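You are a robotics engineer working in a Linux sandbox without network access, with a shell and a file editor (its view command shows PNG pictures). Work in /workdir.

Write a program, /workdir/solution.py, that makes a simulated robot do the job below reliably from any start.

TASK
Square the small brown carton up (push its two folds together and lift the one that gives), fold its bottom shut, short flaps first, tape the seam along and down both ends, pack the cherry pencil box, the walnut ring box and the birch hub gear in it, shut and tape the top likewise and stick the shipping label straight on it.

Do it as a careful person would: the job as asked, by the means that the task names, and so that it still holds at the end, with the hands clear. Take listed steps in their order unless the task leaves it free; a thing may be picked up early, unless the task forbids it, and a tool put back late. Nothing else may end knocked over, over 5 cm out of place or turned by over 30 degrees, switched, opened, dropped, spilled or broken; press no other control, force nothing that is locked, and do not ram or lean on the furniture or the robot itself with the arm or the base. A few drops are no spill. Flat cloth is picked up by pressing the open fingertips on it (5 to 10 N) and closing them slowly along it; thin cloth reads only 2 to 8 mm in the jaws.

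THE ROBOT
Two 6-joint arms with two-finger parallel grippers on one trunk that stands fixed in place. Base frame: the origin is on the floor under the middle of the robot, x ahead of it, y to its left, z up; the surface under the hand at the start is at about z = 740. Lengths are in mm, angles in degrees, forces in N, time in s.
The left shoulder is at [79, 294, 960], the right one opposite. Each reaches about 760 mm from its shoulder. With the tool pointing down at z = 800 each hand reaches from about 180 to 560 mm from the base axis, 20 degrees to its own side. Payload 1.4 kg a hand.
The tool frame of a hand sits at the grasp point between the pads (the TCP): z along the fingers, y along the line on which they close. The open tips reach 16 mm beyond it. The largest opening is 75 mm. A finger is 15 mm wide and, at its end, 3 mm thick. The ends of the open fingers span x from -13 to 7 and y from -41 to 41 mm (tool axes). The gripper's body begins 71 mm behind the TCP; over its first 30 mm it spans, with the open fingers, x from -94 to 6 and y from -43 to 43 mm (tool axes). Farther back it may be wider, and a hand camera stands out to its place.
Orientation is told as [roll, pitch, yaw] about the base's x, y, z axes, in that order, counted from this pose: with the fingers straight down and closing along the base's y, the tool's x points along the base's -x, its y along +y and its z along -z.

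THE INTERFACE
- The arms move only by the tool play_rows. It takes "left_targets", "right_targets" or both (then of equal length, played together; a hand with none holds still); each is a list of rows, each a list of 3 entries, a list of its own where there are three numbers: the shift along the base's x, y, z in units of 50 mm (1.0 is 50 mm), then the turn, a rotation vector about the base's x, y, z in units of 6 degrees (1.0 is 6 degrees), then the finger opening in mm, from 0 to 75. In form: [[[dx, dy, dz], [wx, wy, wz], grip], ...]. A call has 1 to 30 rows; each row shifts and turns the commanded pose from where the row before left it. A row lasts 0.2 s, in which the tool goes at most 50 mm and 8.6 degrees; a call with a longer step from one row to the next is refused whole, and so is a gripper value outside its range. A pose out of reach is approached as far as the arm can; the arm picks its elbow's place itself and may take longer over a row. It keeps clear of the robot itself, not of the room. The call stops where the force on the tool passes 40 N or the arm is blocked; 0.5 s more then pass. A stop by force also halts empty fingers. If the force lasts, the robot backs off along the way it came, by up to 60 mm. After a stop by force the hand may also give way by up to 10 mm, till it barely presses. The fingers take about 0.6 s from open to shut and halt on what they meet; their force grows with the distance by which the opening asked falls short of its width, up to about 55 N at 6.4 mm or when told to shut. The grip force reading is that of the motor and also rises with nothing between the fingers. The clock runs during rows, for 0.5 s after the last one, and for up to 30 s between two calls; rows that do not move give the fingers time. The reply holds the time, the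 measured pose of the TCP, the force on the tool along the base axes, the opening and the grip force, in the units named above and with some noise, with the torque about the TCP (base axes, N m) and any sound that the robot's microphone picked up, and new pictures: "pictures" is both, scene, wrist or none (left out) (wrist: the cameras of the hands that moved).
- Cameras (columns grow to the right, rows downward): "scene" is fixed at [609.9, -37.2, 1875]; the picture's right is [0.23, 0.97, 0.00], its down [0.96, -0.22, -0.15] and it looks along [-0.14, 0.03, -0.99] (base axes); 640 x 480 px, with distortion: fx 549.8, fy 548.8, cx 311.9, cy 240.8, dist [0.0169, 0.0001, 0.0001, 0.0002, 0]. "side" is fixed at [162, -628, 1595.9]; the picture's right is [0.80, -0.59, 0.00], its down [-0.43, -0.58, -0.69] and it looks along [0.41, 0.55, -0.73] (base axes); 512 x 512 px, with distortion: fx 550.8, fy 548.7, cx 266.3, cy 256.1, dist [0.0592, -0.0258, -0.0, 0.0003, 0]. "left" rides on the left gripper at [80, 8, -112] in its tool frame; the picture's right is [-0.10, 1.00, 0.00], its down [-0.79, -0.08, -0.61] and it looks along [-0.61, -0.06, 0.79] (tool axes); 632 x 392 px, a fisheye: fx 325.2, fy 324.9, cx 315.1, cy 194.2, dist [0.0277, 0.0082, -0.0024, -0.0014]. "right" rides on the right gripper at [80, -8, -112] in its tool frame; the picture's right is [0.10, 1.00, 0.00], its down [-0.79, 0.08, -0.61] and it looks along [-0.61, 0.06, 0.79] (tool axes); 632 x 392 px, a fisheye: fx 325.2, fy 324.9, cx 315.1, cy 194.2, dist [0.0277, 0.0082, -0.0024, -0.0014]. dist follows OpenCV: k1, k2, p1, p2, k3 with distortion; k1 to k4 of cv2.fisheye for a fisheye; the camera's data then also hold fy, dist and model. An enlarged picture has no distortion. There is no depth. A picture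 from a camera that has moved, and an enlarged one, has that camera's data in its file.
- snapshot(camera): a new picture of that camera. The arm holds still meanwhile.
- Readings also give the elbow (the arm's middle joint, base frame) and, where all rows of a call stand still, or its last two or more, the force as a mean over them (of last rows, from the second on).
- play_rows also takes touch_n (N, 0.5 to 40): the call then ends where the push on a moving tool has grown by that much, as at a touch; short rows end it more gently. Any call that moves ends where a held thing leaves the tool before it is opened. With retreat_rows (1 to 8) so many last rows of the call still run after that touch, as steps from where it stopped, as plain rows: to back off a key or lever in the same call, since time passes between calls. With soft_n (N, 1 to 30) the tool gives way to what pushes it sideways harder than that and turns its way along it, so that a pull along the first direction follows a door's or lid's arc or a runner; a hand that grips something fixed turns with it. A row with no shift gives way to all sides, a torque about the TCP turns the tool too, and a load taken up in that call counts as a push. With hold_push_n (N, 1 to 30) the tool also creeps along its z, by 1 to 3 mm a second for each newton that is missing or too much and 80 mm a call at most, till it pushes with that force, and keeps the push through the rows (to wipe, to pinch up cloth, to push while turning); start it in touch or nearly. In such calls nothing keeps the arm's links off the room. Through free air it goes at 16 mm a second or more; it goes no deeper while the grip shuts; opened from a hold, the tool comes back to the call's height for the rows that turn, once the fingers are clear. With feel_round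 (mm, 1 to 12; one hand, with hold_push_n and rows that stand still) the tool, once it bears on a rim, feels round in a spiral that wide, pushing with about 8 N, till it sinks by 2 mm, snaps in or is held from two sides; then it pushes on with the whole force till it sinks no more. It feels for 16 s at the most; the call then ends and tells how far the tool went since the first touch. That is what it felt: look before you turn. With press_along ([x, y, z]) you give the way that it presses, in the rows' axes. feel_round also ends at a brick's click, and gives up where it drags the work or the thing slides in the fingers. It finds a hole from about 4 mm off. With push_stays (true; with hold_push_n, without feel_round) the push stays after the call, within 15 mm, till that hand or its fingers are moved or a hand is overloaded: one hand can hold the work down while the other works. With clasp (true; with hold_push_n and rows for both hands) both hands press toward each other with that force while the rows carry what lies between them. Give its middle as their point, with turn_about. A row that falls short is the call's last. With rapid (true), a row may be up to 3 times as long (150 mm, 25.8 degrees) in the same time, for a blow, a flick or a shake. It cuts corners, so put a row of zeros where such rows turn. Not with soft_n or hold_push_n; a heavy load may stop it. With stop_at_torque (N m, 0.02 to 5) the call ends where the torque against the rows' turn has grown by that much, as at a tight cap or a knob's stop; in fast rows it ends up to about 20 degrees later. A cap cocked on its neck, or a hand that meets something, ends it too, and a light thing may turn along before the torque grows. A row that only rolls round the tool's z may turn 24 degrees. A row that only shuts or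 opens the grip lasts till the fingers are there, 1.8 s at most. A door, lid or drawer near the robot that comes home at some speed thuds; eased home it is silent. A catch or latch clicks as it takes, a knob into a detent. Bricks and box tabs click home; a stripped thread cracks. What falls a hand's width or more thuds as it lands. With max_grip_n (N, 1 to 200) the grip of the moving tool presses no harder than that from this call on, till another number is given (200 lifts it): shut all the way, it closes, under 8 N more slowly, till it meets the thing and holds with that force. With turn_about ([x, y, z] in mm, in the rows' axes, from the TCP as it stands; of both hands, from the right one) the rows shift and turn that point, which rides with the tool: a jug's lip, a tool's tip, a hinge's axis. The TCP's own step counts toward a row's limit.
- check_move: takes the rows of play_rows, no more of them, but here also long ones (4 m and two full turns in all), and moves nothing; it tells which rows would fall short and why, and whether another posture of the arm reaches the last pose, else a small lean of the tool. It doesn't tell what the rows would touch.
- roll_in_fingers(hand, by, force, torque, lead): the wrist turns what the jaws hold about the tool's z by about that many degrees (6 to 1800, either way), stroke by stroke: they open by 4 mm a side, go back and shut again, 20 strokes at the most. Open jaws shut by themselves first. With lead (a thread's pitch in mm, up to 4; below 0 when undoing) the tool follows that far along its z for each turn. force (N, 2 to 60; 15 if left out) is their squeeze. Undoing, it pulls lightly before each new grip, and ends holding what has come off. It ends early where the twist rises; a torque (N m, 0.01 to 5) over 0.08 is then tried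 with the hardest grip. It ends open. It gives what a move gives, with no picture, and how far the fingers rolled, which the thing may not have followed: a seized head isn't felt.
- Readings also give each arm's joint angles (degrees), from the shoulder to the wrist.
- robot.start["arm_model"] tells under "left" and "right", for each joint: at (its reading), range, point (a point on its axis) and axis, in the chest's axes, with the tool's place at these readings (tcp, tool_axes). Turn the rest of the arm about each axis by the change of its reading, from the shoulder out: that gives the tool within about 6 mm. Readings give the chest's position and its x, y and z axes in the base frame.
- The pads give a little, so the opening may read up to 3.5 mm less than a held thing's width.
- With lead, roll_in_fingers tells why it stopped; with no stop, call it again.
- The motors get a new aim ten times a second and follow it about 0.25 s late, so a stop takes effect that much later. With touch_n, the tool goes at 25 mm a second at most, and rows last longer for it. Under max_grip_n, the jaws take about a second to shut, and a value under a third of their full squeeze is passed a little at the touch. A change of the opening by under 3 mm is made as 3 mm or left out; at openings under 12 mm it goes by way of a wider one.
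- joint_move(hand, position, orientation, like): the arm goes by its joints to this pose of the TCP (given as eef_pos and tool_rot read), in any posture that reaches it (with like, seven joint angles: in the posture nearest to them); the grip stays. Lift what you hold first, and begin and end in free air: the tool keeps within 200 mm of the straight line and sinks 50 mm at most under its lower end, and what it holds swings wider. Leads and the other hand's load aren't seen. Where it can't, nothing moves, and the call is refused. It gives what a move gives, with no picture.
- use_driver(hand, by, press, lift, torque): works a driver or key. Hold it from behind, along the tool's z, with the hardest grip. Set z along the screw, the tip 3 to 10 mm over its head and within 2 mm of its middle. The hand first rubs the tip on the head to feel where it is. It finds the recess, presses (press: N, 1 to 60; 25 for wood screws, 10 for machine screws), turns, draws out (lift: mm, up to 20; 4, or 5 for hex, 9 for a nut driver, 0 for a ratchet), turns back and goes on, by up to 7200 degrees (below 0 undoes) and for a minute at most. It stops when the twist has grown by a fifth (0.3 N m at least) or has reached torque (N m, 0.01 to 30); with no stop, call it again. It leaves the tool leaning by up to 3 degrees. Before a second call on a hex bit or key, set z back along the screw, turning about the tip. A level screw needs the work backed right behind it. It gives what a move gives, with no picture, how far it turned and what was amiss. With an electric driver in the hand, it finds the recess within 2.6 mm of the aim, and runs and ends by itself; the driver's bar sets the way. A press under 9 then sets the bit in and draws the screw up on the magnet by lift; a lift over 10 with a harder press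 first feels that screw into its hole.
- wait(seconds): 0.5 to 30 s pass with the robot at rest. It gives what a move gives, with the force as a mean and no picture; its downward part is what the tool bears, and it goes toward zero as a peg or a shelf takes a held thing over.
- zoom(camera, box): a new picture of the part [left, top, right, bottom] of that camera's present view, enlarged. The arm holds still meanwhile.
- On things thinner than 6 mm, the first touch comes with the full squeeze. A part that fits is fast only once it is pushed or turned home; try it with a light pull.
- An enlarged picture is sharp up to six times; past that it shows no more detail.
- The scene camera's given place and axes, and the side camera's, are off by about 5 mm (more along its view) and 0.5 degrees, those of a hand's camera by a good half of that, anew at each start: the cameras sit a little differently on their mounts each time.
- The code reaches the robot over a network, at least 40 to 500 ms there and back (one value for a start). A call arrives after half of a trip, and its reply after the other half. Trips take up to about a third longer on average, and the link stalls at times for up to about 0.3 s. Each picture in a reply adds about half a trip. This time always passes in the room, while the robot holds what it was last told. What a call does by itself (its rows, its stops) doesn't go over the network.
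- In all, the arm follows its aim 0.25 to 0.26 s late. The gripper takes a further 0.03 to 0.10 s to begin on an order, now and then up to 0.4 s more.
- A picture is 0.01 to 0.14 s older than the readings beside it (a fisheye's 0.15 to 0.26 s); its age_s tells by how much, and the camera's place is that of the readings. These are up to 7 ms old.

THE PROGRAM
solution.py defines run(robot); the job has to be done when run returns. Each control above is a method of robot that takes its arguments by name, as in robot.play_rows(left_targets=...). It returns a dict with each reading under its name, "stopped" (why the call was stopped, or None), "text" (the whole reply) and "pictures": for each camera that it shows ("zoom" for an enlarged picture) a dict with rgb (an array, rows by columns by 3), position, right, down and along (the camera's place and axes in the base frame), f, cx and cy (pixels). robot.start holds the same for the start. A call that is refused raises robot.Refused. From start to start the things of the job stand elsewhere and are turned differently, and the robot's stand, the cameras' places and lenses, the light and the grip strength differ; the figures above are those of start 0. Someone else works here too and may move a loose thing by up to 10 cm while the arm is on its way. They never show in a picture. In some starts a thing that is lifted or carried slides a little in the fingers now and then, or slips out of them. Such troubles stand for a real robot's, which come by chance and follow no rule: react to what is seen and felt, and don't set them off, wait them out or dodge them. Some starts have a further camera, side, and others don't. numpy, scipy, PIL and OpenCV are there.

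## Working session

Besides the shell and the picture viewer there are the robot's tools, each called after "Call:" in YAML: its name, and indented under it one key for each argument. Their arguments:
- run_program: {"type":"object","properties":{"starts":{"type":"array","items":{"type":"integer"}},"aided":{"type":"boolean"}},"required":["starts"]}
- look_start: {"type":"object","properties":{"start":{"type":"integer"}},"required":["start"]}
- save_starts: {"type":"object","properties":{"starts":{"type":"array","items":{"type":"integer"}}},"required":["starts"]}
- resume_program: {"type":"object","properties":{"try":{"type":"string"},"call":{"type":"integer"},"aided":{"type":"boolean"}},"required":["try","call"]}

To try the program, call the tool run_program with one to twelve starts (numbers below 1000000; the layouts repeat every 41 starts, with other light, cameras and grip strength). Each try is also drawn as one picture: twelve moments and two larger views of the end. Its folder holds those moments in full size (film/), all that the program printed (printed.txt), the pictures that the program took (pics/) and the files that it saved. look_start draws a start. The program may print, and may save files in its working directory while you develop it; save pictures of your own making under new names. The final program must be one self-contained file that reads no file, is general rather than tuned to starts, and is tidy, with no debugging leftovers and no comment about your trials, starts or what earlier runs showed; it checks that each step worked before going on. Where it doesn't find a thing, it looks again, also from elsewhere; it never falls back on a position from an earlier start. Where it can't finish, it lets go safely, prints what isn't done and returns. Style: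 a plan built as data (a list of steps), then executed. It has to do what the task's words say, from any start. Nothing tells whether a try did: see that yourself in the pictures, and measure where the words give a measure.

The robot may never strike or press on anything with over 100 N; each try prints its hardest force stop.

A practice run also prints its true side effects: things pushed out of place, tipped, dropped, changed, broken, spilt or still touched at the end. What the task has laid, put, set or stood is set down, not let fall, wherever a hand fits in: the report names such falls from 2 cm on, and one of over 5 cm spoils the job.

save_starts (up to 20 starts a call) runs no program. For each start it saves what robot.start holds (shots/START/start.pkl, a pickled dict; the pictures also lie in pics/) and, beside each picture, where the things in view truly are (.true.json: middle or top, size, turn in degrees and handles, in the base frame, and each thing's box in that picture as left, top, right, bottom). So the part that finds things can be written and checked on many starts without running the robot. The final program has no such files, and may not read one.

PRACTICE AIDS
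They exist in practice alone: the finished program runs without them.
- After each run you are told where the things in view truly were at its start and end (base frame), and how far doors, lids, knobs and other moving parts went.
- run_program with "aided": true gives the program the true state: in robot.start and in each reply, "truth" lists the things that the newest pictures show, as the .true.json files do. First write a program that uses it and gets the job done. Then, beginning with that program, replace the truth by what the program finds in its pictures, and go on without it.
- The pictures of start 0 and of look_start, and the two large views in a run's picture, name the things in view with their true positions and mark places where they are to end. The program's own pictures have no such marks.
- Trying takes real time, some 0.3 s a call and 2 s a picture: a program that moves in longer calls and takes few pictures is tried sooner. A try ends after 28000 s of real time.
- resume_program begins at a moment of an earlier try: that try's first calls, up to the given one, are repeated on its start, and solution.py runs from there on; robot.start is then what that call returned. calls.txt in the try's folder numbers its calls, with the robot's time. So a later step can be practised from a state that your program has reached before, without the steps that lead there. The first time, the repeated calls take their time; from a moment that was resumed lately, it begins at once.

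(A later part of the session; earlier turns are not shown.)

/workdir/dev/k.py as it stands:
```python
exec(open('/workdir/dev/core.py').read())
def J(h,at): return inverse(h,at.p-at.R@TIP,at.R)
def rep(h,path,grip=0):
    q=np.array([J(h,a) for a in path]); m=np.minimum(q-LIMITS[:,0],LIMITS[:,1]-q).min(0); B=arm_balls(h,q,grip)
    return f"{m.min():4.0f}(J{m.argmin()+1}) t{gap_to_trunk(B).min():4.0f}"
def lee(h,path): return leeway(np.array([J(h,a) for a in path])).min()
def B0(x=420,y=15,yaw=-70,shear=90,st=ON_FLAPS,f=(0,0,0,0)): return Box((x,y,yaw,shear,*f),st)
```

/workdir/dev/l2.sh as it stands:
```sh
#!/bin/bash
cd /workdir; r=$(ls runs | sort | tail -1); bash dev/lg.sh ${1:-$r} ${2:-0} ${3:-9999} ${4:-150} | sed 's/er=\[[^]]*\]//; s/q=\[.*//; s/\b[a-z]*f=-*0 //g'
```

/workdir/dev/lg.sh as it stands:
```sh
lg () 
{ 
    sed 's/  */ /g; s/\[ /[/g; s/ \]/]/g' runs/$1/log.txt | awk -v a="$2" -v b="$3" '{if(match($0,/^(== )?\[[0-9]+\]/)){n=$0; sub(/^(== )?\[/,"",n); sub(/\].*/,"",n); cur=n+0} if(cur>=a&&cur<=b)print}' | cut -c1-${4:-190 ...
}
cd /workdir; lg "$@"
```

```bash
cd /workdir; cat src/m_plan.py; cat dev/e.py; cat dev/x.sh
```

```text
# ----------------------------------------------------------------------------- the plan

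def choose_places(job):
    """Within what the arms can reach, where to open the carton and where to shut it, clear of the things that stay."""
    def roomiest(balls, liked, xs, ys, dislike):
        places = np.array([(x, y, liked[2]) for x in xs for y in ys], float)
        return places[np.argmax(np.minimum(job.room(np.array(balls), places), 35) - norm((places - liked) * dislike))]

    fingers = [(x, y, z, r) for x in (-205, 205) for y, z, r in ((0, 15, 15), (20, 55, 25), (70, 80, 20), (50, 110, 45))]
    job.opening_place = roomiest([*FLAT_CARTON.balls, *fingers], (435, -50, -85), range(410, 436, 5), range(-100, 61, 10), (0.3, 0.05, 0))
    corners = [(x, y, z, 3) for x in (-113, 113) for y in (-78, -40, 0, 40, 78) for z in (3, 70)]
    gun = [(147, y, 54, 14) for y in (-20, 20)] + [(206, 0, 160, 60)]
    job.spot = roomiest(corners + gun, (432, -55, WORK_YAW), range(402, 443, 5), range(-75, -34, 5), (0.4, 0.4, 0))[:2]


class Step:
    """Actions that are tried again from the first if one of them fails."""

    def __init__(self, text, *actions, tries=3):
        self.text, self.actions, self.tries = text, actions, tries


def shutting(end):
    return [Step(f'fold the {end} shut, short flaps first, and start the tape', *FOLDING, take_gun, start_tape, tries=4),
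            Step(f"tape the {end}'s seam along and down both ends", start_afresh, tape_top, tape_left_end, cut_tape),
            Step('lay the tape gun down', lay_gun_down),
            Step(f'see that the {end} stays shut', check_shut)]


PLAN = [Step('find the table', find_table),
        Step('find the things on it', survey),
        Step('choose the places of work', choose_places, Job.study_box),
        Step('move the goods out of the way', make_room),
        Step('open the flat carton', open_flat, tries=5),
        Step('stand it bottom up', stand_on_flaps),
        Step('square it up', square_up),
        *(Step(f'crease the {flap} short flap', partial(crease_short_flap, flap=flap)) for flap in (RIGHT, LEFT)),
        Step('turn the tape gun for the taping', turn_gun),
        *shutting('bottom'),
        Step('turn the carton over', bring_to_turning, turn_over),
        *(Step(f'pack the {thing.name}', bring_to_packing, partial(pack, thing=thing)) for thing in PACKING),
        *shutting('top'),
        Step('put the tape gun back', return_gun),
        Step('take the label off the feeder', take_label),
        Step('lay the label on the carton', lay_label),
        Step('press the label down', press_label),
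        Step('draw the hands clear', lambda job: job.park(*HANDS))]

LET_GO = [dict(zip(NUMBERS[4:], angles)) for angles in            # how the flaps come to rest when the shutting is broken off
          ((24, 24, 0, 0), (55, 55, 0, 0), (88, 55, 0, 0), (88, 86, 0, 30), (88, 88, 25, 33), (88, 88, 48, 33), (88, 88, 48, 48))]


def back_off(job, hand):
    """Lets go and draws the hand clear; what it carries is put back."""
    arm = job.arms[hand]
    job.move(rows=3, **{hand: At(arm.now.p, push=STILL)})
    if job.held and job.held.hand == hand and holds_it(job, job.held):
        ways = [raised(arm.goal, up) for up in np.linspace(max(TABLE + 230 - arm.goal.p[2], 20), 20, 8)]
        job.move(10, **{hand: max(ways, key=lambda at: min(arm.leeway(at), 3))})
        put(job, job.held, job.taken[job.held.thing][-1])
    arm.point, arm.load, arm.cargo = TIP, None, None
    if job.rig.gap(hand, arm.q, arm.grip, job.loose()) < 30:
        job.move(rows=3, **{hand: At(grip=min(75, arm.width + 25) * (arm.width > 1.2))})
        ways = [raised(backed(arm.goal, back), up) for back, up in ((60, 0), (45, 25), (25, 50), (0, 60))]
        spare = [min(arm.leeway(at), job.rig.gap(hand, arm.joints(at), arm.grip, []) - 20, 0) for at in ways]
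        job.move(15, **{hand: ways[np.argmax(spare)]})


def let_go_of_all(job):
    """Frees and parks both hands, as far as that can be done."""
    for action in (back_off, Job.park):
        for hand in (RIGHT, LEFT):
            try:
                action(job, hand)
            except Fault as fault:
                print(f'The {hand} hand is not clear: {fault}.')
    job.held = None


def look_again(job):
    for thing in job.taken:
        if thing not in job.places and thing not in job.packed:
            discover(job, thing, look_round(job, {}), {})
    if job.box and job.box.shear > 70 and job.box[RIGHT] > 10:
        job.study_box(looks=1, states=[{}, *LET_GO], shear=4, **dict.fromkeys(NUMBERS[4:], 8))
    elif job.box:
        job.find_box(free=HANDS, shear=5)


def carry_out(job, step):
    for job.attempt in range(step.tries):
        try:
            if job.attempt:
                look_again(job)
            for action in step.actions:
                action(job)
            return True
        except Fault as fault:
            print(f'Could not {step.text}: {fault}.')
            let_go_of_all(job)
    return False


def run(robot):
    job = Job(Rig(robot))
    for done, step in enumerate(PLAN):
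        if not carry_out(job, step):
            print('Not done: ' + '; '.join(step.text for step in PLAN[done:]) + '.')
            return
    print('The carton is packed, taped and labelled.')
def exp(robot):
    drive(robot)
#!/bin/bash
cd /workdir; cat src/[a-z]_*.py dev/harness.py dev/e.py > solution.py; python3 -m py_compile solution.py
```

```bash
cd /workdir; cat src/e_job.py src/d_box.py
```

```text
# ----------------------------------------------------------------------------- the workplace

PARKED = vec(-10, -25, 110, 55, 90, 0)
WORK_YAW = -39.0                                        # the carton's heading at which both arms reach all they must


def together(*poses):
    """Waypoints by hand, from a row of poses of both hands."""
    return {hand: [pose[hand] for pose in poses] for hand in poses[0]}


def backed(at, by, grip=None):
    """The same pose, drawn back along the fingers."""
    return At(at.p - by * at.R[:, 2], at.R, at.grip if grip is None else grip, STILL)


def raised(at, by, grip=None):
    return At(at.p + by * Z, at.R, at.grip if grip is None else grip, STILL)


def distinct(places, apart=12):
    return [place for k, place in enumerate(places) if all(norm(place - other) > apart for other in places[:k])]


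class Job:
    """The robot and what it knows of the things on the table."""

    def __init__(self, rig):
        self.rig, self.eyes, self.arms = rig, rig.eyes, rig.arms
        self.move, self.left, self.right = rig.move, rig.left, rig.right
        self.table = self.box = self.opening_place = self.spot = self.label_hold = self.label = self.held = None
        self.places, self.taken, self.packed, self.attempt = {}, {}, [], 0

    def things(self, *without):
        return [block for thing, place in self.places.items() if thing not in without for block in thing.blocks(place)]

    def loose(self, *without):
        return self.things(*without) + (self.box.plates() if self.box else [])

    def walls(self):
        return [] if self.table is None else set_down(WALLS, *self.table)

    def blocks(self, *without):
        return self.loose(*without) + self.walls()

    def room(self, balls, places):
        """How far these balls, laid at each of the places, are from the things that must stay where they are."""
        return np.min([block.gap(laid(balls, places)) for block in self.things(*ITEMS)], 0)

    def margin(self, points):
        """How far inside the table's edges these points lie."""
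        top = TABLE_TOP.model(self.table)[0]
        return (top.half - np.abs((points - top.c) @ top.axes))[..., :2].min(-1)

    def ease(self, hand, poses, opening, blocks):
        """How much the arm has to spare in these poses, in its joints and all round; below 0 they will not do."""
        q = np.array([self.arms[hand].joints(at) for at in poses])
        if leeway(q).min() < -3:
            return leeway(q).min() - 50
        balls = arm_balls(hand, q, opening)
        room = [block.gap(balls).min() for block in blocks] + [(balls[:, 4:, 2] - balls[:, 4:, 3]).min() - TABLE + 8]
        return min(leeway(q).min() - 9, gap_to_trunk(balls).min() - 15, 2 * min(room) - 10)

    def go(self, **goals):
        for hand, goal in goals.items():
            self.rig.travel(hand, goal, self.blocks())

    def park(self, *hands):
        self.go(**{hand: PARKED for hand in hands if norm(self.arms[hand].q - PARKED) > 10})

    def look_from_elsewhere(self, hand, target, sights, **options):
        q, sight = self.eyes.vantage(hand, target, self.blocks(), sights, **options)
        self.go(**{hand: q})
        sights.append(sight)
        return self.eyes.look(hand)

    def fit_box(self, views, states=({},), **spread):
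        """Fits the carton's outline, in one of these states; the numbers named may be about so far from what is believed."""
        loose = dict.fromkeys(NUMBERS[4:], 1.5) if self.box.shear > 5 else {}
        spread = {'x': 12, 'y': 12, 'yaw': 5, **loose, **spread}

        def model(numbers):
            return self.box.but(**dict(zip(spread, numbers))).plates()

        guess = np.array([self.box[name] for name in spread])
        turned = [guess + a * (np.arange(len(guess)) == 2) for a in (0, -8, 8, -16, 16, -26, 26)]
        views = [view.without(self.things(PLACARD)) for view in views]
        places = distinct([guess] + [search([self.eyes.updated(view)], model, turned, grid(120, 8))[1] for view in views[:2]])
        guesses = [[state.get(name, value) for name, value in zip(spread, place)] for place in places for state in states]
        found = self.eyes.locate(views, model, guesses, list(spread.values()))
        if found is not None:
            self.box = self.box.but(**dict(zip(spread, found)))
        return found is not None

    def fit_thing(self, views, thing, least=0.55):
        place = self.places[thing]
        turned = [place + (0, 0, a) for a in np.linspace(-45, 45, 13) if abs(a) <= thing.period / 2]
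        views = [view.without(self.loose(thing, PLACARD)) for view in views]
        guesses = [place] + [search([self.eyes.updated(view)], thing.model, turned, grid(130, 5), thing.kind, 5)[1] for view in views]
        found = self.eyes.locate(views, thing.model, distinct(guesses, 6), (10, 10, 6), least, kind=thing.kind)
        if found is not None:
            self.places[thing] = found
        return found is not None

    def seek(self, name, fits, middle, size, hands, free):
        """Looks from above and from these hands until the views fit; the free hands may move for a better look."""
        views, sights = [self.eyes.look(around=middle, size=size)] + [self.eyes.look(hand) for hand in hands], []
        for hand in (*free, *free, None):
            if fits(views):
                return
            if hand:
                views = [self.look_from_elsewhere(hand, middle, sights), self.eyes.look(around=middle, size=size)]
        raise Fault(f'the {name} is not to be seen')

    def find(self, thing, *hands, free=()):
        middle = thing.model(self.places[thing])[0].c
        self.seek(thing.name, lambda views: self.fit_thing(views, thing), middle, thing.span + 240, hands, free)
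        return self.places[thing]

    def find_box(self, *hands, free=(), **spread):
        self.seek('carton', lambda views: self.fit_box(views, **spread), self.box.middle, 520, hands, free)
        return self.box

    def approach(self, poses, **spread):
        """Brings hands to their poses at the carton and looks from there; goes again if it is not where it was."""
        for _ in range(3):
            goals = poses(self.box)
            self.go(**goals)
            again = poses(self.find_box(*goals, **spread))
            if all(norm(again[hand].p - goals[hand].p) < 30 for hand in goals):
                return self.box
        raise Fault('the carton does not stay where it is')

    def study_box(self, hands=HANDS, looks=2, **spread):
        """Looks at the carton from several sides, which also tells where the hands truly are."""
        views, sights = [self.eyes.look(around=self.box.middle, size=520)], []
        for hand in hands:
            for _ in range(looks):
                views.append(self.look_from_elsewhere(hand, self.box.middle, sights))
            self.park(hand)
        if not self.fit_box(views, **spread):
            self.find_box(free=hands, **spread)
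        return self.box


# ----------------------------------------------------------------------------- picking and putting

class Hold:
    """A hand's hold on a thing: the fingertips and the tool axes, in the thing's own axes."""

    def __init__(self, hand, thing, tip, R, width=None, worth=25):
        self.hand, self.thing, self.tip, self.R, self.worth = hand, thing, vec(*tip), R, worth
        self.width = width or thing.width
        self.opening = min(75, self.width + 30)

    def at(self, place, up=0, back=0, grip=None):
        axes = turn(place[2] * Z)
        return backed(At(vec(place[0], place[1], TABLE + up) + axes @ self.tip, axes @ self.R), back, grip)

    def in_hand(self, points):
        return (points - self.tip) @ self.R + TIP

    def slipped(self, shift, spin):
        """This hold after the thing has slid in the fingers, and turned about their pads."""
        pads, back = self.tip - 18 * self.R[:, 2], turn(-spin)
        return Hold(self.hand, self.thing, pads + back @ (self.tip - pads - shift), back @ self.R, self.width)

    def cargo(self):
        return np.c_[self.in_hand(self.thing.balls[:, :3]), self.thing.balls[:, 3]]

    def ease(self, job, place, blocks):
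        return job.ease(self.hand, [self.at(place, *offset) for offset in ((0, 0), (25, 70))], self.opening, blocks)


def easiest(job, holds):
    """Of these holds on a thing, the easiest and the thing's place as it counts for that hold; None if none will do."""
    thing, blocks = holds[0].thing, job.blocks(holds[0].thing)
    ways = [(hold, job.places[thing] + (0, 0, a)) for hold in holds for a in range(0, 360, thing.period)]
    ease = [min(hold.ease(job, place, blocks), hold.worth) for hold, place in ways]
    return ways[np.argmax(ease)] if max(ease) >= 0 else None


def with_room(job, thing, place):
    """A place near this one from which the thing can be lifted straight up."""
    shifts = np.array([shift for shift in grid(30, 5) if norm(shift) <= 30])
    balls = np.concatenate([thing.cover(place + shifts) + (0, 0, up, 0) for up in (0, 25, 50)], -2)
    room = np.min([block.gap(balls) for block in job.things(thing)], 0)
    return place + shifts[np.argmax(np.minimum(room, 14) - 0.2 * norm(shifts))]


def holds_it(job, hold):
    return -5 < job.arms[hold.hand].width - hold.width < 4


def check_hold(job, hold):
    if not holds_it(job, hold):
        raise Fault(f'the {hold.thing.name} is not in the fingers')


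def reach_for(job, hold):
    """Brings the open fingers round a thing, looking on the way; false if it is not where it was."""
    hand, thing = hold.hand, hold.thing
    job.go(**{hand: hold.at(job.places[thing], 25, 70, hold.opening)})
    for speed, offsets in ((15, [(25, 40), (25, 10)]), (8, [(0, 0)])):
        before, q = job.places[thing], job.arms[hand].q
        place = job.find(thing, hand, free=[hand])
        if norm(hold.at(place).p - hold.at(before).p) > 20 or abs(place[2] - before[2]) > 20:
            return False
        if norm(job.arms[hand].q - q) > 15:
            job.go(**{hand: hold.at(place, 25, 70)})
            job.move(15, **{hand: hold.at(place, 25, 10)})
        job.move(speed, **{hand: [hold.at(place, *offset) for offset in offsets]})
        job.rig.settle(hand, within=2.5)
    return True


def grasp(job, *holds):
    """Shuts the fingers on a thing that lies on the table, by one of these holds."""
    thing = holds[0].thing
    for _ in range(6):
        if not (way := easiest(job, holds)):
            raise Fault(f'the {thing.name} is out of reach')
        hold, job.places[thing] = way
        if not reach_for(job, hold):
            continue
        hand, arm = hold.hand, job.arms[hold.hand]
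        job.move(rows=5, **{hand: At(grip=0)})
        job.rig.show('grip', [hand])
        if holds_it(job, hold):
            job.held, arm.load, arm.cargo = hold, (thing.weight, hold.in_hand(thing.middle)), hold.cargo()
            job.taken.setdefault(thing, []).append(job.places.pop(thing))
            return hold
        job.move(rows=3, **{hand: At(grip=hold.opening)})
        job.move(20, **{hand: hold.at(job.places[thing], 25, 70)})
    raise Fault(f'the {thing.name} could not be taken')


def lift(job, hold):
    place = with_room(job, hold.thing, job.taken[hold.thing][-1])
    job.move(15, **{hold.hand: [hold.at(place, 5), hold.at(place, 30), hold.at(place, 50, 60)]})
    check_hold(job, hold)
    return hold


def pick(job, *holds):
    return lift(job, grasp(job, *holds))


def release(job, hold, by):
    arm = job.arms[hold.hand]
    check_hold(job, hold)
    job.held = arm.load = arm.cargo = None
    job.move(rows=2, **{hold.hand: At(push=-1 * Z)})
    job.move(rows=4, **{hold.hand: At(grip=min(75, hold.width + by), push=STILL)})


def put(job, hold, place):
    """Sets what is held down on the table."""
    hand = hold.hand
    job.arms[hand].point = TIP
    job.go(**{hand: hold.at(place, 50, 60)})
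    job.move(15, **{hand: [hold.at(place, 30), hold.at(place, 15)]})
    job.move(5, **{hand: hold.at(place)})
    release(job, hold, 30)
    job.move(20, **{hand: hold.at(place, 25, 70)})
    job.places[hold.thing] = np.array(place, float)

# ----------------------------------------------------------------------------- the carton

LENGTH, WIDTH, HEIGHT, FLAP, BOARD = 220.0, 150.0, 101.0, 76.0, 3.0
STEP = 4.0                                              # the short flaps hinge so far below the long ones
LYING, ON_FLAPS, UPRIGHT = 'lying', 'on its flaps', 'upright'
NEAR, FAR = 'near', 'far'
NUMBERS = 'x', 'y', 'yaw', 'shear', LEFT, RIGHT, NEAR, FAR


class Box:
    """The carton: its place, its heading from the left end to the right, the angle at its near left
    corner, and how far each flap on the rim is folded. Lying, its rim faces the robot."""

    def __init__(self, numbers, stance):
        self.numbers, self.stance = np.array(numbers, float), stance
        x, y, self.yaw, self.shear = self.numbers[:4]
        self.u, self.w, self.up = heading(self.yaw), heading(self.yaw + 90), Z
        if stance == LYING:
            self.w, self.up = Z, -self.w
            self.middle = vec(x, y, TABLE + BOARD + WIDTH / 2 * sin(self.shear))
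        else:
            self.middle = vec(x, y, TABLE + HEIGHT / 2 + (FLAP if stance == ON_FLAPS else BOARD))
        self.s = cos(self.shear) * self.u + sin(self.shear) * self.w

    def __getitem__(self, name):
        return self.numbers[NUMBERS.index(name)]

    def but(self, stance=None, **changes):
        return Box([changes.get(name, self[name]) for name in NUMBERS], stance or self.stance)

    def at(self, along=0, across=0, up=0):
        """A point measured from the middle of the rim."""
        return self.middle + along * self.u + across * self.w + (up + HEIGHT / 2) * self.up

    def crease(self, flap):
        """The middle of a flap's crease, the direction of the crease, and the way inward."""
        sign = 1 if flap in (LEFT, NEAR) else -1
        if flap in HANDS:
            inward = sign * np.cross(self.s, self.up)
            return self.at(-sign * LENGTH / 2, 0, -STEP) - BOARD / 2 * inward, self.s, inward
        return self.at() - sign * (WIDTH * self.s + BOARD * self.w) / 2, self.u, sign * self.w

    def plates(self):
        plates, lower = [], 0 if self.stance == UPRIGHT else FLAP
        for flap in NUMBERS[4:]:
            hinge, along, inward = self.crease(flap)
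            length, height = (WIDTH, HEIGHT - 2 * STEP) if flap in HANDS else (LENGTH, HEIGHT)
            folded = cos(self[flap]) * self.up + sin(self[flap]) * inward
            for way, size in ((-self.up, (length + 2, BOARD, height + lower)), (folded, (length - 2, BOARD, FLAP))):
                plates.append(Block(hinge + size[2] / 2 * way, size, np.c_[along, np.cross(way, along), way]))
        return plates

    def bulk(self):
        """One block round it all."""
        axes = np.c_[self.u, self.w, self.up]
        points = np.vstack([plate.corners() for plate in self.plates()]) @ axes
        return Block(axes @ (points.max(0) + points.min(0)) / 2, np.ptp(points, axis=0), axes)


def flat_box(x, y, yaw):
    return Box((x, y, yaw, 2, 0, 0, 0, 0), LYING)
```

```bash
cd /workdir; cat src/b_rig.py; cat dev/harness.py
```

```text
# ----------------------------------------------------------------------------- motion

STICTION = vec(0.33, 0.4, 0.15, 1.05, 1.0, 0.78)    # degrees by which an unloaded joint trails its command
DRAG = vec(0.1, 0.13, 0.18, 0.35, 0.2, 0.2)         # and so many more for each N m on it
SAG = vec(0, 0, -0.27, 0, 0, 0)
STIFFNESS = vec(80, 80, 80, 10, 10, 10)             # N m per radian
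FLEX = vec(0.1, 0.03, 0.06, 0.35, 0.2, 0.2)         # degrees per N m that the motors do not read
LEAD, WIND = 64, 31.5                               # a command more mm ahead of a free hand, or degrees of any, counts as blocked
RATES = vec(1.6, 1.3, 1.0, 0.9, 0.9, 0.6)           # how much of the tool's speed each joint takes up


class Fault(Exception):
    """A step did not work out."""


class At:
    """A waypoint: the arm's working point at p, tool axes R, the opening, and the force and moment to exert."""

    def __init__(self, p=None, R=None, grip=None, push=None, twist=(0, 0, 0)):
        self.p, self.R, self.grip = p, R, grip
        self.push = push if push is None or len(push) == 6 else np.r_[push, twist]

    def after(self, last):
        return At(*(old if new is None else new for new, old in
                    zip((self.p, self.R, self.grip, self.push), (last.p, last.R, last.grip, last.push))))

    def toward(self, end, t):
        return At(self.p + t * (end.p - self.p), turn(t * turn_of(end.R @ self.R.T)) @ self.R,
                  end.grip, self.push + t * (end.push - self.push))


class Arm:
    """One arm: what it reads, where it truly is, and the command that gets its soft joints to a waypoint.

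    Its error holds joint offsets, passing joint offsets, a shift of its foot, a shift of its hand
    and a turn of its camera; the pictures tell what they are."""

    DOUBT = np.r_[0.6, 0.7, 0.7, 2.8, 1.8, 1.8, [0.12] * 3, [0.25] * 3, [3] * 6, [0.25] * 3]

    def __init__(self, name, reply):
        self.name, self.point, self.load, self.cargo = name, TIP, None, None
        self.error = np.zeros(21)
        self.read(reply)
        self.grip = min(75.0, self.width)
        self.resync()

    def doubt(self):
        """The error's covariance before any picture: joint offsets hardly show at a hand that points down."""
        tcp, _, origins, axes = forward(self.name, inverse(self.name, vec(400, 280 * SIDE[self.name], 800), DOWN))
        root = np.diag(self.DOUBT)
        root[12:15, :6] = -0.85 * np.radians(np.cross(axes, tcp - origins)).T * self.DOUBT[:6]
        return root @ root.T

    def read(self, reply):
        R = Rotation.from_euler('xyz', reply[self.name + '_tool_rot'], degrees=True).as_matrix() @ DOWN
        self.reading = np.array(reply[self.name + '_eef_pos'], float), R
        self.width = reply[self.name + '_width']
        self.force = np.array(reply[self.name + '_contact_force'], float)

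    def resync(self):
        """After a stop the command is where the arm stopped; since then it has sagged under its load."""
        q = inverse(self.name, *self.reading)
        own, exerted = self.torques(q, np.zeros(6))
        sag, friction = np.degrees(exerted / STIFFNESS), STICTION + DRAG * np.abs(own - exerted)
        self.lag, self.trim, self.give = np.clip(-sag, -friction, friction), np.zeros(6), FLEX * (own - exerted)
        self.sent = forward(self.name, q + sag + self.lag)[:2] if self.load else self.reading
        self.q, self.push = self.angles(), np.zeros(6)

    def angles(self, error=None):
        error = self.error if error is None else error
        return inverse(self.name, *self.reading) + error[:6] + error[6:12] + self.give

    def pose(self, q=None, error=None):
        """The true TCP and tool axes, as the arm stands or at other joint angles."""
        error = self.error if error is None else error
        tcp, R = forward(self.name, self.angles(error) if q is None else q)[:2]
        return tcp + error[12:15] + R @ error[15:18], R

    def at(self, q, push=(0, 0, 0)):
        tcp, R = self.pose(q)
        return At(tcp + R @ self.point, R, self.grip, push)

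    @property
    def now(self):
        return self.at(self.angles(), self.push)

    @property
    def goal(self):
        return self.at(self.q, self.push)

    def joints(self, at):
        return inverse(self.name, at.p - at.R @ (self.point + self.error[15:18]) - self.error[12:15], at.R)

    def leeway(self, at):
        return leeway(self.joints(at) - self.error[:6])

    def balls(self):
        balls = arm_balls(self.name, self.q, self.grip)
        return balls if self.cargo is None else np.vstack([balls, placed(self.cargo, *self.pose(self.q))])

    def torques(self, q, push):
        """What the arm's own weight puts on each joint, and what each exerts for the load and the push."""
        tcp, R, origins, axes = forward(self.name, q)

        def moment(force, p):
            return np.cross(axes, p - origins) @ force / 1000

        own = moment(-8 * Z, tcp + R @ vec(-35, 0, -105))
        own += sum(moment(-weight * Z, origins[k]) * (np.arange(6) < k) for k, weight in ((2, 12), (3, 7), (4, 4)))
        exerted = moment(push[:3], tcp + R @ self.point) + axes @ push[3:]
        if self.load:
            exerted += moment(self.load[0] * Z, tcp + R @ self.load[1])
        return own, exerted

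    def command(self, at):
        """The pose to command so that the arm arrives at this waypoint and exerts its push."""
        q = self.joints(at)
        own, exerted = self.torques(q, at.push)
        exerted /= max(1, norm(np.degrees(exerted / STIFFNESS) @ forward(self.name, q)[3]) / (WIND - 2))
        friction = STICTION + DRAG * np.abs(own - exerted)
        self.lag, self.give = np.clip(self.lag + 8 * (q - self.q), -friction, friction), FLEX * (own - exerted)
        self.q, self.grip, self.push = q, at.grip, at.push
        q = q - self.error[:6] - self.error[6:12] - self.give
        leads = SAG + np.degrees(exerted / STIFFNESS) + np.linspace(1, 0, 6)[:, None] * (self.lag + self.trim)
        tcp, R = forward(self.name, np.clip(q + leads, LIMITS[:, 0], LIMITS[:, 1]))[:2]
        k = np.argmin(np.maximum(norm(tcp - forward(self.name, q)[0]), LEAD)) if norm(at.push[:3]) < 11 else 0
        return tcp[k], R[k]

    def believe(self, error):
        self.q = self.q + (error - self.error)[:12].reshape(2, 6).sum(0)
        self.error = error


class Rig:
    """Both arms and the cameras."""

    def __init__(self, robot):
        self.robot, self.reply, self.rested, self.heard = robot, robot.start, True, set()
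        self.arms = {hand: Arm(hand, robot.start) for hand in HANDS}
        self.left, self.right = self.arms[LEFT], self.arms[RIGHT]

    def call(self, control, **arguments):
        try:
            self.reply = getattr(self.robot, control)(**arguments)
        except self.robot.Refused as refusal:
            raise Fault(f'{control} was refused: {refusal}')
        for arm in self.arms.values():
            if arm.name + '_eef_pos' in self.reply:
                arm.read(self.reply)
        self.heard.update(re.findall(r'\w+', ' '.join(re.findall('heard:(.*)', self.reply['text']))))
        return self.reply

    def rest(self):
        """Lets the arms creep to a stop."""
        if not self.rested:
            self.call('wait', seconds=0.7)
        self.rested = True

    def resync(self):
        """A stop leaves both commands only roughly known, so each arm is given its own outright."""
        for arm in self.arms.values():
            arm.resync()
        for hand, arm in self.arms.items():
            with contextlib.suppress(Fault):
                self.call('joint_move', hand=hand, position=arm.sent[0].tolist(), like=self.reply[hand + '_joint angles'],
                          orientation=Rotation.from_matrix(arm.sent[1] @ DOWN).as_euler('xyz', degrees=True).tolist())
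                arm.q = arm.angles()

    def move(self, speed=30, spin=6, rows=1, **legs):
        """Straight moves through waypoints, given by hand name; two hands keep step leg by leg."""
        legs = {hand: leg if isinstance(leg, list) else [leg] for hand, leg in legs.items()}
        last = {hand: self.arms[hand].goal for hand in legs}
        paths = {hand: [] for hand in legs}
        for k in range(max(map(len, legs.values()))):
            ends = {hand: (leg[k] if k < len(leg) else At()).after(last[hand]) for hand, leg in legs.items()}
            n = int(np.ceil(max(max(rows, norm(ends[hand].p - last[hand].p) / speed,
                                    norm(turn_of(ends[hand].R @ last[hand].R.T)) / spin) for hand in legs)))
            for hand in legs:
                paths[hand] += [last[hand].toward(ends[hand], (i + 1) / n) for i in range(n)]
            last = ends
        self.play(paths)

    def commands(self, paths):
        """The poses to command, row by row, beginning with the present ones."""
        poses = {hand: [self.arms[hand].sent] for hand in paths}
        for hand in paths:
            self.arms[hand].q = self.arms[hand].angles()
        for points in zip(*paths.values()):
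            steps = {hand: (poses[hand][-1], self.arms[hand].command(at)) for hand, at in zip(paths, points)}
            n = int(max(max(norm(b[0] - a[0]) / 49, norm(turn_of(b[1] @ a[1].T)) / 8.5) for a, b in steps.values())) + 1
            for hand, (a, b) in steps.items():
                poses[hand] += [(*between(a, b, (k + 1) / n), float(self.arms[hand].grip)) for k in range(n)]
        return poses

    def play(self, paths, retry=True):
        """Plays one waypoint a row. A move that is cut short is a fault, unless it was merely blocked at its very end."""
        for hand, path in paths.items():
            if min(map(self.arms[hand].leeway, path)) < -3:
                raise Fault(f'the {hand} arm cannot reach there')
        poses, self.rested = self.commands(paths), False
        goals = {hand: arm.goal for hand, arm in self.arms.items()}
        for k in range(0, len(next(iter(poses.values()))) - 1, 30):
            part = {hand: rows[k:k + 31] for hand, rows in poses.items()}
            reply = self.call('play_rows', pictures='none', **{
                hand + '_targets': [[((b[0] - a[0]) / 50).tolist(), (turn_of(b[1] @ a[1].T) / 6).tolist(), b[2]]
                                    for a, b in zip(rows, rows[1:])] for hand, rows in part.items()})
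            if reply['stopped']:
                self.resync()
                if retry and 'blocked' in reply['stopped'] and all(norm(self.arms[hand].now.p - goals[hand].p) < 35 for hand in paths):
                    gentler = {hand: At(push=at.push * min(1, 14 / (norm(at.push[:3]) + 1e-6))).after(at) for hand, at in goals.items()}
                    return self.play({hand: [self.arms[hand].goal.toward(at, t) for t in (0.5, 1, 1)] for hand, at in gentler.items()}, False)
                raise Fault(f"the move was cut short: {reply['stopped']}")
            short = re.search(r'(left|right) hand out of reach.*?row (\d+).*?short by ([\d.]+) mm and ([\d.]+)', reply['text'])
            for hand, rows in part.items():
                a, b = rows[int(short[2]) - 1:][:2] if short else rows[-2:]
                missing = max(float(short[3]) / (norm(b[0] - a[0]) + 1), float(short[4]) / 9) if short and short[1] == hand else 0
                self.arms[hand].sent = between(a, b, max(1 - missing, 0))
            if short:
                for hand in paths:
                    self.arms[hand].q = self.arms[hand].angles()
                raise Fault(f'the {short[1]} arm cannot reach there')

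    def settle(self, *hands, within=2.0):
        """Works off what friction and sag have left of the last move, for hands that touch nothing."""
        for _ in range(3):
            self.rest()
            off = [self.arms[hand] for hand in hands if norm(self.arms[hand].now.p - self.arms[hand].goal.p) > within]
            for arm in off:
                short = arm.q - arm.angles()
                arm.trim = np.clip(arm.trim + np.where(short * arm.lag > 0, short, 0), -3, 3)
            if off:
                self.move(**{arm.name: At() for arm in off})

    def glide(self, spin=8, **corners):
        """Moves by the joints, through the given joint angles."""
        paths = {}
        for hand, (qs, grip) in corners.items():
            arm = self.arms[hand]
            paths[hand] = [At(grip=grip).after(arm.at(q)) for q in joint_path([arm.q, *qs], spin)]
        n = max(map(len, paths.values()))
        self.play({hand: path + path[-1:] * (n - len(path)) for hand, path in paths.items()})

    def gap(self, hand, q, opening, blocks):
        """How far the arm, and what it carries, is from everything else at these joint angles."""
        arm = self.arms[hand]
        balls = arm_balls(hand, q, opening)
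        if arm.cargo is not None:
            balls = np.concatenate([balls, placed(arm.cargo, *forward(hand, q)[:2])], -2)
        joints = forward(hand, q)[2]
        ahead = ((joints[..., 4, :] - joints[..., 0, :]) * unit(joints[..., 1, :] - joints[..., 0, :])).sum(-1)
        gaps = [(balls[..., 2] - balls[..., 3]).min(-1) - TABLE, gap_to_trunk(balls), ahead - 60,
                gap_between(balls, self.arms[OTHER[hand]].balls())] + [block.gap(balls) for block in blocks]
        return np.min(gaps, 0)

    def route(self, hand, end, opening, blocks, margin=30):
        """Joint angles to pass through, so as to reach the end with room to spare."""
        start = self.arms[hand].q
        ends = self.gap(hand, np.array([start, end]), opening, blocks)
        random = np.random.default_rng(0)
        routes = [[start, end]]
        for wide in np.linspace(0.15, 1, 400):
            hub = (start + end) / 2 + wide * (random.normal(size=6) * (25, 20, 25, 30, 25, 30) + (-10, -25, -20, 15, 0, 0))
            a, b = random.uniform(0.4, 1, 2)
            vias = [q + t * (hub - (start + end) / 2) + t * random.uniform() * ((start + end) / 2 - q)
                    for q, t in ((start, a), (end, b))]
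            routes.append([start, *np.clip(vias, LIMITS[:, 0] + 8, LIMITS[:, 1] - 8), end])
        best, spare = None, -np.inf
        for route in sorted(routes, key=lambda r: np.abs(np.diff(r, axis=0) * RATES).max(1).sum()):
            q = joint_path(route, 5)
            need = np.minimum(margin, np.minimum(ends[0] + 0.5 * np.abs((q - start) * RATES).max(1),
                                                 ends[1] + 0.5 * np.abs((q - end) * RATES).max(1)) - 3)
            left = (self.gap(hand, q, opening, blocks) - need).min()
            if left > spare:
                best, spare = route[1:], left
            if left >= 0:
                break
        if spare < -margin / 2:
            raise Fault(f'the {hand} arm finds no free way')
        return best

    def travel(self, hand, to, blocks=(), spin=8):
        """Through free air to a waypoint, or to joint angles."""
        arm = self.arms[hand]
        end, grip = (arm.joints(to), arm.grip if to.grip is None else to.grip) if isinstance(to, At) else (to, arm.grip)
        self.eyes.forget(hand)
        arm.trim = np.zeros(6)
        self.glide(spin, **{hand: (self.route(hand, end, max(grip, arm.grip), blocks), grip)})


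def between(a, b, t):
    return a[0] + t * (b[0] - a[0]), turn(t * turn_of(b[1] @ a[1].T)) @ a[1]


def joint_path(corners, step):
    return np.vstack([np.linspace(a, b, int(np.abs((b - a) * RATES).max() / step) + 2)[1:]
                      for a, b in zip(corners, corners[1:])])
# ---- dev harness
import pickle, json, traceback, sys
np.set_printoptions(precision=1, suppress=True, linewidth=220, formatter={"float_kind": lambda v: f"{v:.1f}".replace(".0", "")})
_log = open('log.txt', 'a') if __name__ == '<run_path>' else None
_print = print
def print(*a): _print(*a, file=_log, flush=True)
def dproject(c, P):
    d = P - c['position']; return np.stack([c['cx'] + c['f'] * (d @ c['right']) / (d @ c['along']), c['cy'] + c['f'] * (d @ c['down']) / (d @ c['along'])], -1)
THINGS = {t.name: t for t in (*ITEMS, LABEL, GUN, PLACARD, FLAT_CARTON)}
def _enc(o):
    if isinstance(o, Thing): return '@' + o.name
    if type(o).__module__ in ('<run_path>', '__main__', __name__) and hasattr(o, '__dict__') and not callable(o): return ('__obj__', type(o).__name__, _enc(o.__dict__))
    if isinstance(o, dict): return {_enc(k): _enc(v) for k, v in o.items()}
    if isinstance(o, list): return [_enc(v) for v in o]
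    return o
def _dec(o):
    if isinstance(o, str) and o[:1] == '@': return THINGS[o[1:]]
    if isinstance(o, tuple) and len(o) == 3 and isinstance(o[0], str) and o[0] == '__obj__':
        x = object.__new__(globals()[o[1]]); x.__dict__.update(_dec(o[2])); return x
    if isinstance(o, dict): return {_dec(k): _dec(v) for k, v in o.items()}
    if isinstance(o, list): return [_dec(v) for v in o]
    return o
def load_states(run):
    import os
    if os.path.exists(f'/workdir/runs/{run}/states.pkl'): return pickle.load(open(f'/workdir/runs/{run}/states.pkl', 'rb'))
    st = {}
    with open(f'/workdir/runs/{run}/states.log', 'rb') as f:
        while f.peek(1): st.update(pickle.load(f))
    return st
class DevRig(Rig):
    def __init__(s, robot, resume=None):
        if resume: robot.start['pictures'] = load_states(resume[0]).get(-2) or pickle.load(open(f'/workdir/shots/{resume[0].split("start")[1]}/start.pkl', 'rb'))['pictures']
        for h in HANDS:
            for k, v in (('_tool_rot', [0, 0, 0]), ('_eef_pos', [400, 300 * SIDE[h], 900]), ('_width', 0), ('_contact_force', [0, 0, 0])): robot.start.setdefault(h + k, v)
        Rig.__init__(s, robot); s.n = 0; s.mem = {}; s.states = {}; s.written = set()
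        if resume:
            st = load_states(resume[0]); s.states = {k: v for k, v in st.items() if k <= resume[1]}
            d = _dec(pickle.loads(st[resume[1]])); s.arms, s.mem, s.n = d['arms'], d['mem'], resume[1]; s.left, s.right = s.arms[LEFT], s.arms[RIGHT]; s.dcams = st[-1]; s.eyes.scene_error, s.eyes.doubt = d['eyes']; [a.__dict__.setdefault('trim', np.zeros(6)) for a in s.arms.values()]
        else: s.states[-2] = {'scene': robot.start['pictures']['scene']}; s.dcams = s.states[-1] = {k: {**robot.start['pictures'][k], 'rgb': robot.start['pictures'][k]['rgb'].shape} for k in ('scene', 'side') if k in robot.start['pictures']}
    def keep(s):
        if hasattr(s, 'job'): s.mem['job'] = {k: v for k, v in s.job.__dict__.items() if k not in ('rig', 'eyes', 'arms', 'move', 'left', 'right')}
        s.states[s.n] = pickle.dumps(_enc(dict(arms=s.arms, mem=s.mem, eyes=(s.eyes.scene_error, s.eyes.doubt))))
        with open('states.log', 'ab') as f: pickle.dump({k: v for k, v in s.states.items() if k == s.n or k not in s.written}, f); s.written = set(s.states)
    def call(s, control, **a):
        r = Rig.call(s, control, **a); s.n += 1
        if control == 'play_rows':
            x = [l for l in r['text'].splitlines() if not l.startswith(('clock', 'left_', 'right_', 'chest')) and 'joints allow' not in l and 'stops so far' not in l and 'picture' not in l]
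            if x or r['stopped']: print(f'   [{s.n}] >>', str(x)[:170])
        s.keep(); return r
    def show(s, tag='', hands=HANDS):
        if not getattr(s, 'verbose', False): return
        t = f"[{s.n}] {tag} t={s.reply.get('clock')}"
        for h in hands:
            a = s.arms[h]; t += f"\n    {h[0]} p={a.now.p} e={a.now.p-a.goal.p} er={turn_of(a.now.R@a.goal.R.T)} F={a.force} w={a.width} q={np.round(a.q).astype(int)}"
        print(t); s.keep()
    def dsave(s, name, p):
        cv2.imwrite(f'v{s.n:03d}_{name}.png', p['rgb'][:, :, ::-1])
        pickle.dump(dict(cam={k: v for k, v in p.items() if k != 'rgb'}, truth=s.reply.get('truth'), arms=_enc(s.arms)), open(f'v{s.n:03d}_{name}.pkl', 'wb'))
    def dlook(s, cam, P, size, name):
        if cam in HANDS: s.dsave(name, s.call('snapshot', camera=cam)['pictures'][cam]); return
        if cam not in s.dcams: cam = 'scene'
        c = s.dcams[cam]; u = dproject(c, np.asarray(P, float)); h, w = c['rgb'][:2]
        k = size / 2 * c['f'] / norm(P - np.array(c['position'])); kx = k * w / h
        s.dsave(name, s.call('zoom', camera=cam, box=[int(b) for b in (max(0, u[0] - kx), max(0, u[1] - k), min(w, u[0] + kx), min(h, u[1] + k))])['pictures']['zoom'])
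    def oracle(s, **paths):
        import re
        rows = {}
        for h, path in paths.items():
            a = copy.copy(s.arms[h]); last = a.sent; rows[h + '_targets'] = []
            for at in path:
                p, R = a.command(At(grip=0, push=STILL).after(a.goal).after(a.goal) if at is None else at.after(a.goal)); rows[h + '_targets'].append([((p - last[0]) / 50).tolist(), (turn_of(R @ last[1].T) / 6).tolist(), float(a.grip)]); last = p, R
        if 'DRY' in globals(): return ''
        t = s.robot.check_move(**rows)['text']; m = re.findall(r'(\w)\w+ hand would fall short: row (\d+).*?: (.*?); short by ([\d.]+)', t)
        return ' '.join(f'{h}{k}{"A" if "other arm" in w else "B" if "body" in w else "J"}' for h, k, w, d in m) or ('ok' if 'every row' in t else t[:60])
    def truth(s):
        t = s.reply.get('truth') or []
        if isinstance(t, dict): t = t['things']
        return {x['name'].replace('small brown carton ', ''): x for x in t}
    def carton(s):
        T = s.truth(); o = ''
        if 'small brown carton' in T:
            x = T['small brown carton']; o += f"C {x['centre']} yaw {x['yaw']} tilt {x['tilt']} "
        o += ' '.join(f"{''.join(w[0] for w in k.split())}={x['now']:.0f}" for k, x in sorted(T.items(), key=lambda kv: kv[0].split()[1:]+kv[0].split()[:1]) if 'now' in x)
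        print('   ', o)
    def seen(s):
        if 'DRY' in globals(): return
        s.call('snapshot', camera='scene'); s.carton()
    def gunlog(s, view, model, n, shown, on):
        print(f'[{s.n}] gun in hand', n, shown, on, [(x['tilt'], x['yaw']) for k, x in s.truth().items() if 'tape gun' in k])
        im = np.ascontiguousarray(view.rgb[:, :, ::-1].astype(np.uint8)); cv2.imwrite(f'g{s.n:03d}_raw.png', im)
        for p in outline(view, model(n))[2]: cv2.circle(im, tuple(int(round(c * 8)) for c in p), 9, (0, 255, 0), -1, cv2.LINE_AA, 3)
        cv2.imwrite(f'g{s.n:03d}.png', im); pickle.dump(_enc(dict(view=dict(view.__dict__, rgb=view.rgb.astype(np.uint8), images={}), arms=s.arms)), open(f'g{s.n:03d}.pkl', 'wb'))
    def ringlog(s, view, px, hand):
        im = np.ascontiguousarray(view.rgb[:, :, ::-1].astype(np.uint8)); cv2.imwrite(f'r{s.n:03d}_raw.png', im)
        for p, ok in zip(px[1], view.shows(px[1])): cv2.circle(im, tuple(int(round(c * 8)) for c in np.clip(p, -999, 999)), 12, (0, 255, 0) if ok else (0, 0, 255), -1, cv2.LINE_AA, 3)
        cv2.imwrite(f'r{s.n:03d}.png', im); pickle.dump(_enc(dict(view=dict(view.__dict__, rgb=view.rgb.astype(np.uint8), images={}), px=px, hand=hand)), open(f'r{s.n:03d}.pkl', 'wb'))
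    def sketch(s, views, blocks, name, others=()):
        for k, v in enumerate(views):
            v = s.eyes.updated(v); im = np.ascontiguousarray(v.rgb[:, :, ::-1].astype(np.uint8))
            for p in outline(v, blocks)[2]: cv2.circle(im, tuple(int(round(c * 8)) for c in p), 9, (0, 255, 0), -1, cv2.LINE_AA, 3)
            cv2.imwrite(f'v{s.n:03d}_{name}{k}.png', im)
class DevJob(Job):
    def __init__(s, robot, resume=None):
        rig = DevRig(robot, resume); Job.__init__(s, rig); s.sk = True
        s.__dict__.update(rig.mem.get('job', {})); rig.job = s
    def fit_box(s, views, **spread):
        if 'DRY' in globals(): return True
        pickle.dump(_enc(dict(views=[dict(v.__dict__, rgb=v.rgb.astype(np.uint8), images={}) for v in views], box=s.box, spread=spread, arms=s.arms, eyes=(s.eyes.scene_error, s.eyes.doubt), truth=s.rig.truth())), open(f'f{s.rig.n:03d}.pkl', 'wb'))
        b0 = s.box; e0 = {h: a.now.p for h, a in s.arms.items()}; ok = Job.fit_box(s, views, **spread); z, cov, cnt = s.eyes.last
        T = s.rig.truth(); x = T.get('small brown carton'); t = ''
        if x:
            f = s.box.crease(NEAR)[0] - 50.5 * s.box.up
            if s.box.stance == UPRIGHT: f = s.box.crease(FAR)[0] - 50.5 * Z
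            t = f"err {f - x['centre']} {wrap(s.box.yaw - x['yaw'], 180):.1f}"
        print(f"[{s.rig.n}] fit {ok} {s.box.numbers} d={(s.box.numbers - b0.numbers)[:4]} cnt={cnt.tolist()} |s|={norm(z[len(spread) + 3:]):.1f} {t}"); s.rig.carton()
        if s.sk: s.rig.sketch(views, s.box.plates(), 'fit')
        s.rig.keep(); return ok
    def hung(job, n):
        job.rig.call('snapshot', camera='scene'); T = job.rig.truth(); c = T.get('small brown carton'); l, r = job.left.now.p, job.right.now.p
        t = ''
        if c:
            w = heading(c['yaw'] % 180 - 90); d = np.array(c['centre']) - (l + r) / 2; d = vec(d @ w, d[2])
            n_ = min((vec(s * sin(c['tilt']), cos(c['tilt'])) for s in (1, -1)), key=lambda m: abs(abs(d @ m) - 77) + abs(abs(d @ vec(m[1], -m[0])) - 40) / 2)
            t = f"d={d} tilt {c['tilt']} across {abs(d @ n_) - 77:.0f} from bottom {53.5 + abs(d @ vec(n_[1], -n_[0])):.0f} flaps {T.get('left top flap', {}).get('now')} {T.get('right top flap', {}).get('now')}"
        print(f'[{job.rig.n}]', n, t, f'span {norm(l - r):.0f} z {l[2]:.0f} {r[2]:.0f} F', job.left.force, job.right.force); job.rig.keep()
    def where(job, n): job.rig.rest(); box=job.box; A=np.c_[box.u,box.w,Z]; print(f'[{job.rig.n}]',n,(job.right.now.p-box.at())@A,'er',turn_of(job.right.now.R@job.right.goal.R.T)@A,'F',job.right.force@A); job.rig.keep()
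    def see(job, n, al=90, up=-10): job.where(n); job.rig.dlook('side', job.box.at(al,0,up), 260, n)
    def fit_thing(s, views, thing, *a):
        if 'DRY' in globals(): return True
        pickle.dump(_enc(dict(views=[dict(v.__dict__, rgb=v.rgb.astype(np.uint8), images={}) for v in views], place=s.places[thing], thing=thing.name, arms=s.arms, eyes=(s.eyes.scene_error, s.eyes.doubt), truth=s.rig.truth())), open(f't{s.rig.n:03d}.pkl', 'wb'))
        p0 = s.places[thing]; ok = Job.fit_thing(s, views, thing, *a); z, cov, cnt = s.eyes.last; p = s.places[thing]
        t = [f"true {x['centre']} {x['yaw']}" for k, x in s.rig.truth().items() if thing.name in k and 'feeder' not in k]
        print(f"[{s.rig.n}] {thing.name} {ok} {p} d={p - p0} cnt={cnt.tolist()} |s|={norm(z[3:]):.1f}", *t)
        if s.sk: s.rig.sketch(views, thing.model(p), 'fit')
        s.rig.keep(); return ok
if 'DRY' in globals(): Eyes.look = lambda s, *a, **k: None; Rig.rest = lambda s: None; tape_is_up = lambda *a: 0; gun_in_fingers = lambda job, guess, spread: guess + (0, 0, 0, globals().get('SLIP', 0) * (spread[3] > 1))
def run(robot):
    try: exp(robot)
    except Exception: print(traceback.format_exc()[-1200:])
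def drive(robot, resume=None, first=None, last=None, verbose=True):
    j = DevJob(robot, resume); j.rig.verbose = verbose; j.sk = False
    if first is None: first = getattr(j, 'step', 0)
    for k, step in list(enumerate(PLAN))[first:last]:
        j.step = k; j.rig.keep(); print(f'== [{j.rig.n}] {k} {step.text} t={j.rig.reply.get("clock")}')
        if not carry_out(j, step): print('== GAVE UP'); break
    else: j.step = k + 1; j.rig.keep(); print(f'== [{j.rig.n}] END t={j.rig.reply.get("clock")}')
    return j
def which(robot, *cands):
    import re
    t = robot.start.get('clock')
    if t is None: t = float(re.search(r'clock:? *([\d.]+)', robot.start['text']).group(1))
    def at(c): return float([l for l in open(f'/workdir/runs/{c[0]}/calls.txt') if l.split()[0] == str(c[1])][0].split()[1])
    return min(cands, key=lambda c: abs(at(c) - t))
def step_of(text, k=0): return [i for i, s in enumerate(PLAN) if text in s.text][k]
```

```bash
cd /workdir; bash dev/l2.sh 100_start65 115 150 220 | head -70; sed -n '120,134p' runs/100_start65/calls.txt | cut -c1-200; cat dev/st.py
```

```text
[116] fit True [434.7 -11.7 -86.3 31.3 0.4 0.3 -0.2 0.3] d=[-1.8 2.7 -0.2 5.3] cnt=[[199, 180], [81, 45], [83, 80]] |s|=1.6 err [-2.5 1.2 -0.5] -0.3
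 C [433.0, 51.0, 742.0] yaw -86.0 tilt 0 bw=149 lw=31 rw=31
== [116] 5 stand it bottom up t=None
[121] fit True [434.3 -11.8 -86.3 31.9 0.5 0.8 -0.3 -0] d=[-0.4 -0.1 -0.1 0.6] cnt=[[166, 147], [44, 44]] |s|=0.9 err [-2.8 0.7 -0.5] -0.3
 C [433.0, 51.0, 742.0] yaw -86.0 tilt 0 bw=149 lw=31 rw=31
[124] pinch t=242.7
 l p=[341.3 -46.5 846.9] e=[5 -4.7 7.5]  F=[1.2 0.1 -2.6] w=2.7 
 r p=[336.4 -350.8 1056.3] e=[-0.4 0.3 -0.1]  F=[1.6 1 1.6] w=0.0 
Could not stand it bottom up: the left arm cannot reach there.
[132] fit False [434.3 -11.8 -86.3 31.9 0.5 0.8 -0.3 -0] d=[0 0 0 0] cnt=[[191, 30]] |s|=0.7 err [59.2 -5.3 -124.5] -11.3
 C [371.0, 57.0, 866.0] yaw -75.0 tilt 90 bbf=-7 ltf=-1 rtf=1 bw=152 lw=28 rw=28
[136] fit False [434.3 -11.8 -86.3 31.9 0.5 0.8 -0.3 -0] d=[0 0 0 0] cnt=[[121, 20], [184, 29]] |s|=0.2 err [59.2 -5.3 -124.5] -11.3
 C [371.0, 57.0, 866.0] yaw -75.0 tilt 90 bbf=-7 ftf=1 ltf=-1 bw=152 lw=28 rw=28
[140] fit False [434.3 -11.8 -86.3 31.9 0.5 0.8 -0.3 -0] d=[0 0 0 0] cnt=[[133, 65], [219, 36]] |s|=1.7 err [59.2 -5.3 -124.5] -11.3
 C [371.0, 57.0, 866.0] yaw -75.0 tilt 90 bbf=-7 ftf=1 ltf=-1 rtf=1 bw=152 lw=28 rw=28
[144] fit False [434.3 -11.8 -86.3 31.9 0.5 0.8 -0.3 -0] d=[0 0 0 0] cnt=[[86, 0], [99, 30]] |s|=0.5 err [50.2 7.7 -124.5] -11.3
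 C [380.0, 44.0, 866.0] yaw -75.0 tilt 90 bbf=-7 fbf=1 ftf=1 ltf=-1 rtf=1 bw=152 lw=28 rw=28
[148] fit False [434.3 -11.8 -86.3 31.9 0.5 0.8 -0.3 -0] d=[0 0 0 0] cnt=[[138, 32], [74, 23]] |s|=0.7 err [50.2 7.7 -124.5] -11.3
 C [380.0, 44.0, 866.0] yaw -75.0 tilt 90 bbf=-7 fbf=1 ftf=1 rtf=1 bw=152 lw=28 rw=28
Could not stand it bottom up: the carton is not to be seen.
120 236.6 s zoom
121 237.1 s snapshot
122 239.4 s play_rows
123 240.9 s play_rows
124 242.7 s play_rows
125 246.8 s play_rows
126 248.4 s play_rows
127 249.9 s play_rows
128 251.3 s play_rows
129 252.8 s play_rows
130 256.9 s play_rows
131 258.5 s wait
132 258.8 s zoom
133 262.3 s play_rows
134 263.9 s wait
# load a logged state offline: job = state(run, call)
exec(open('/workdir/dev/k.py').read())
_h=open('/workdir/dev/harness.py').read(); exec(_h[_h.index('THINGS ='):_h.index('class DevRig')])
class FR: Refused=RuntimeError
def state(run,n):
    st=load_states(run); n=max(k for k in st if k<=n); d=_dec(pickle.loads(st[n])); FR.start=pickle.load(open(f'/workdir/shots/0/start.pkl','rb'))
    r=Rig(FR); r.arms=d['arms']; r.left,r.right=r.arms[LEFT],r.arms[RIGHT]; j=Job(r); j.__dict__.update(d['mem'].get('job',{})); return j
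```

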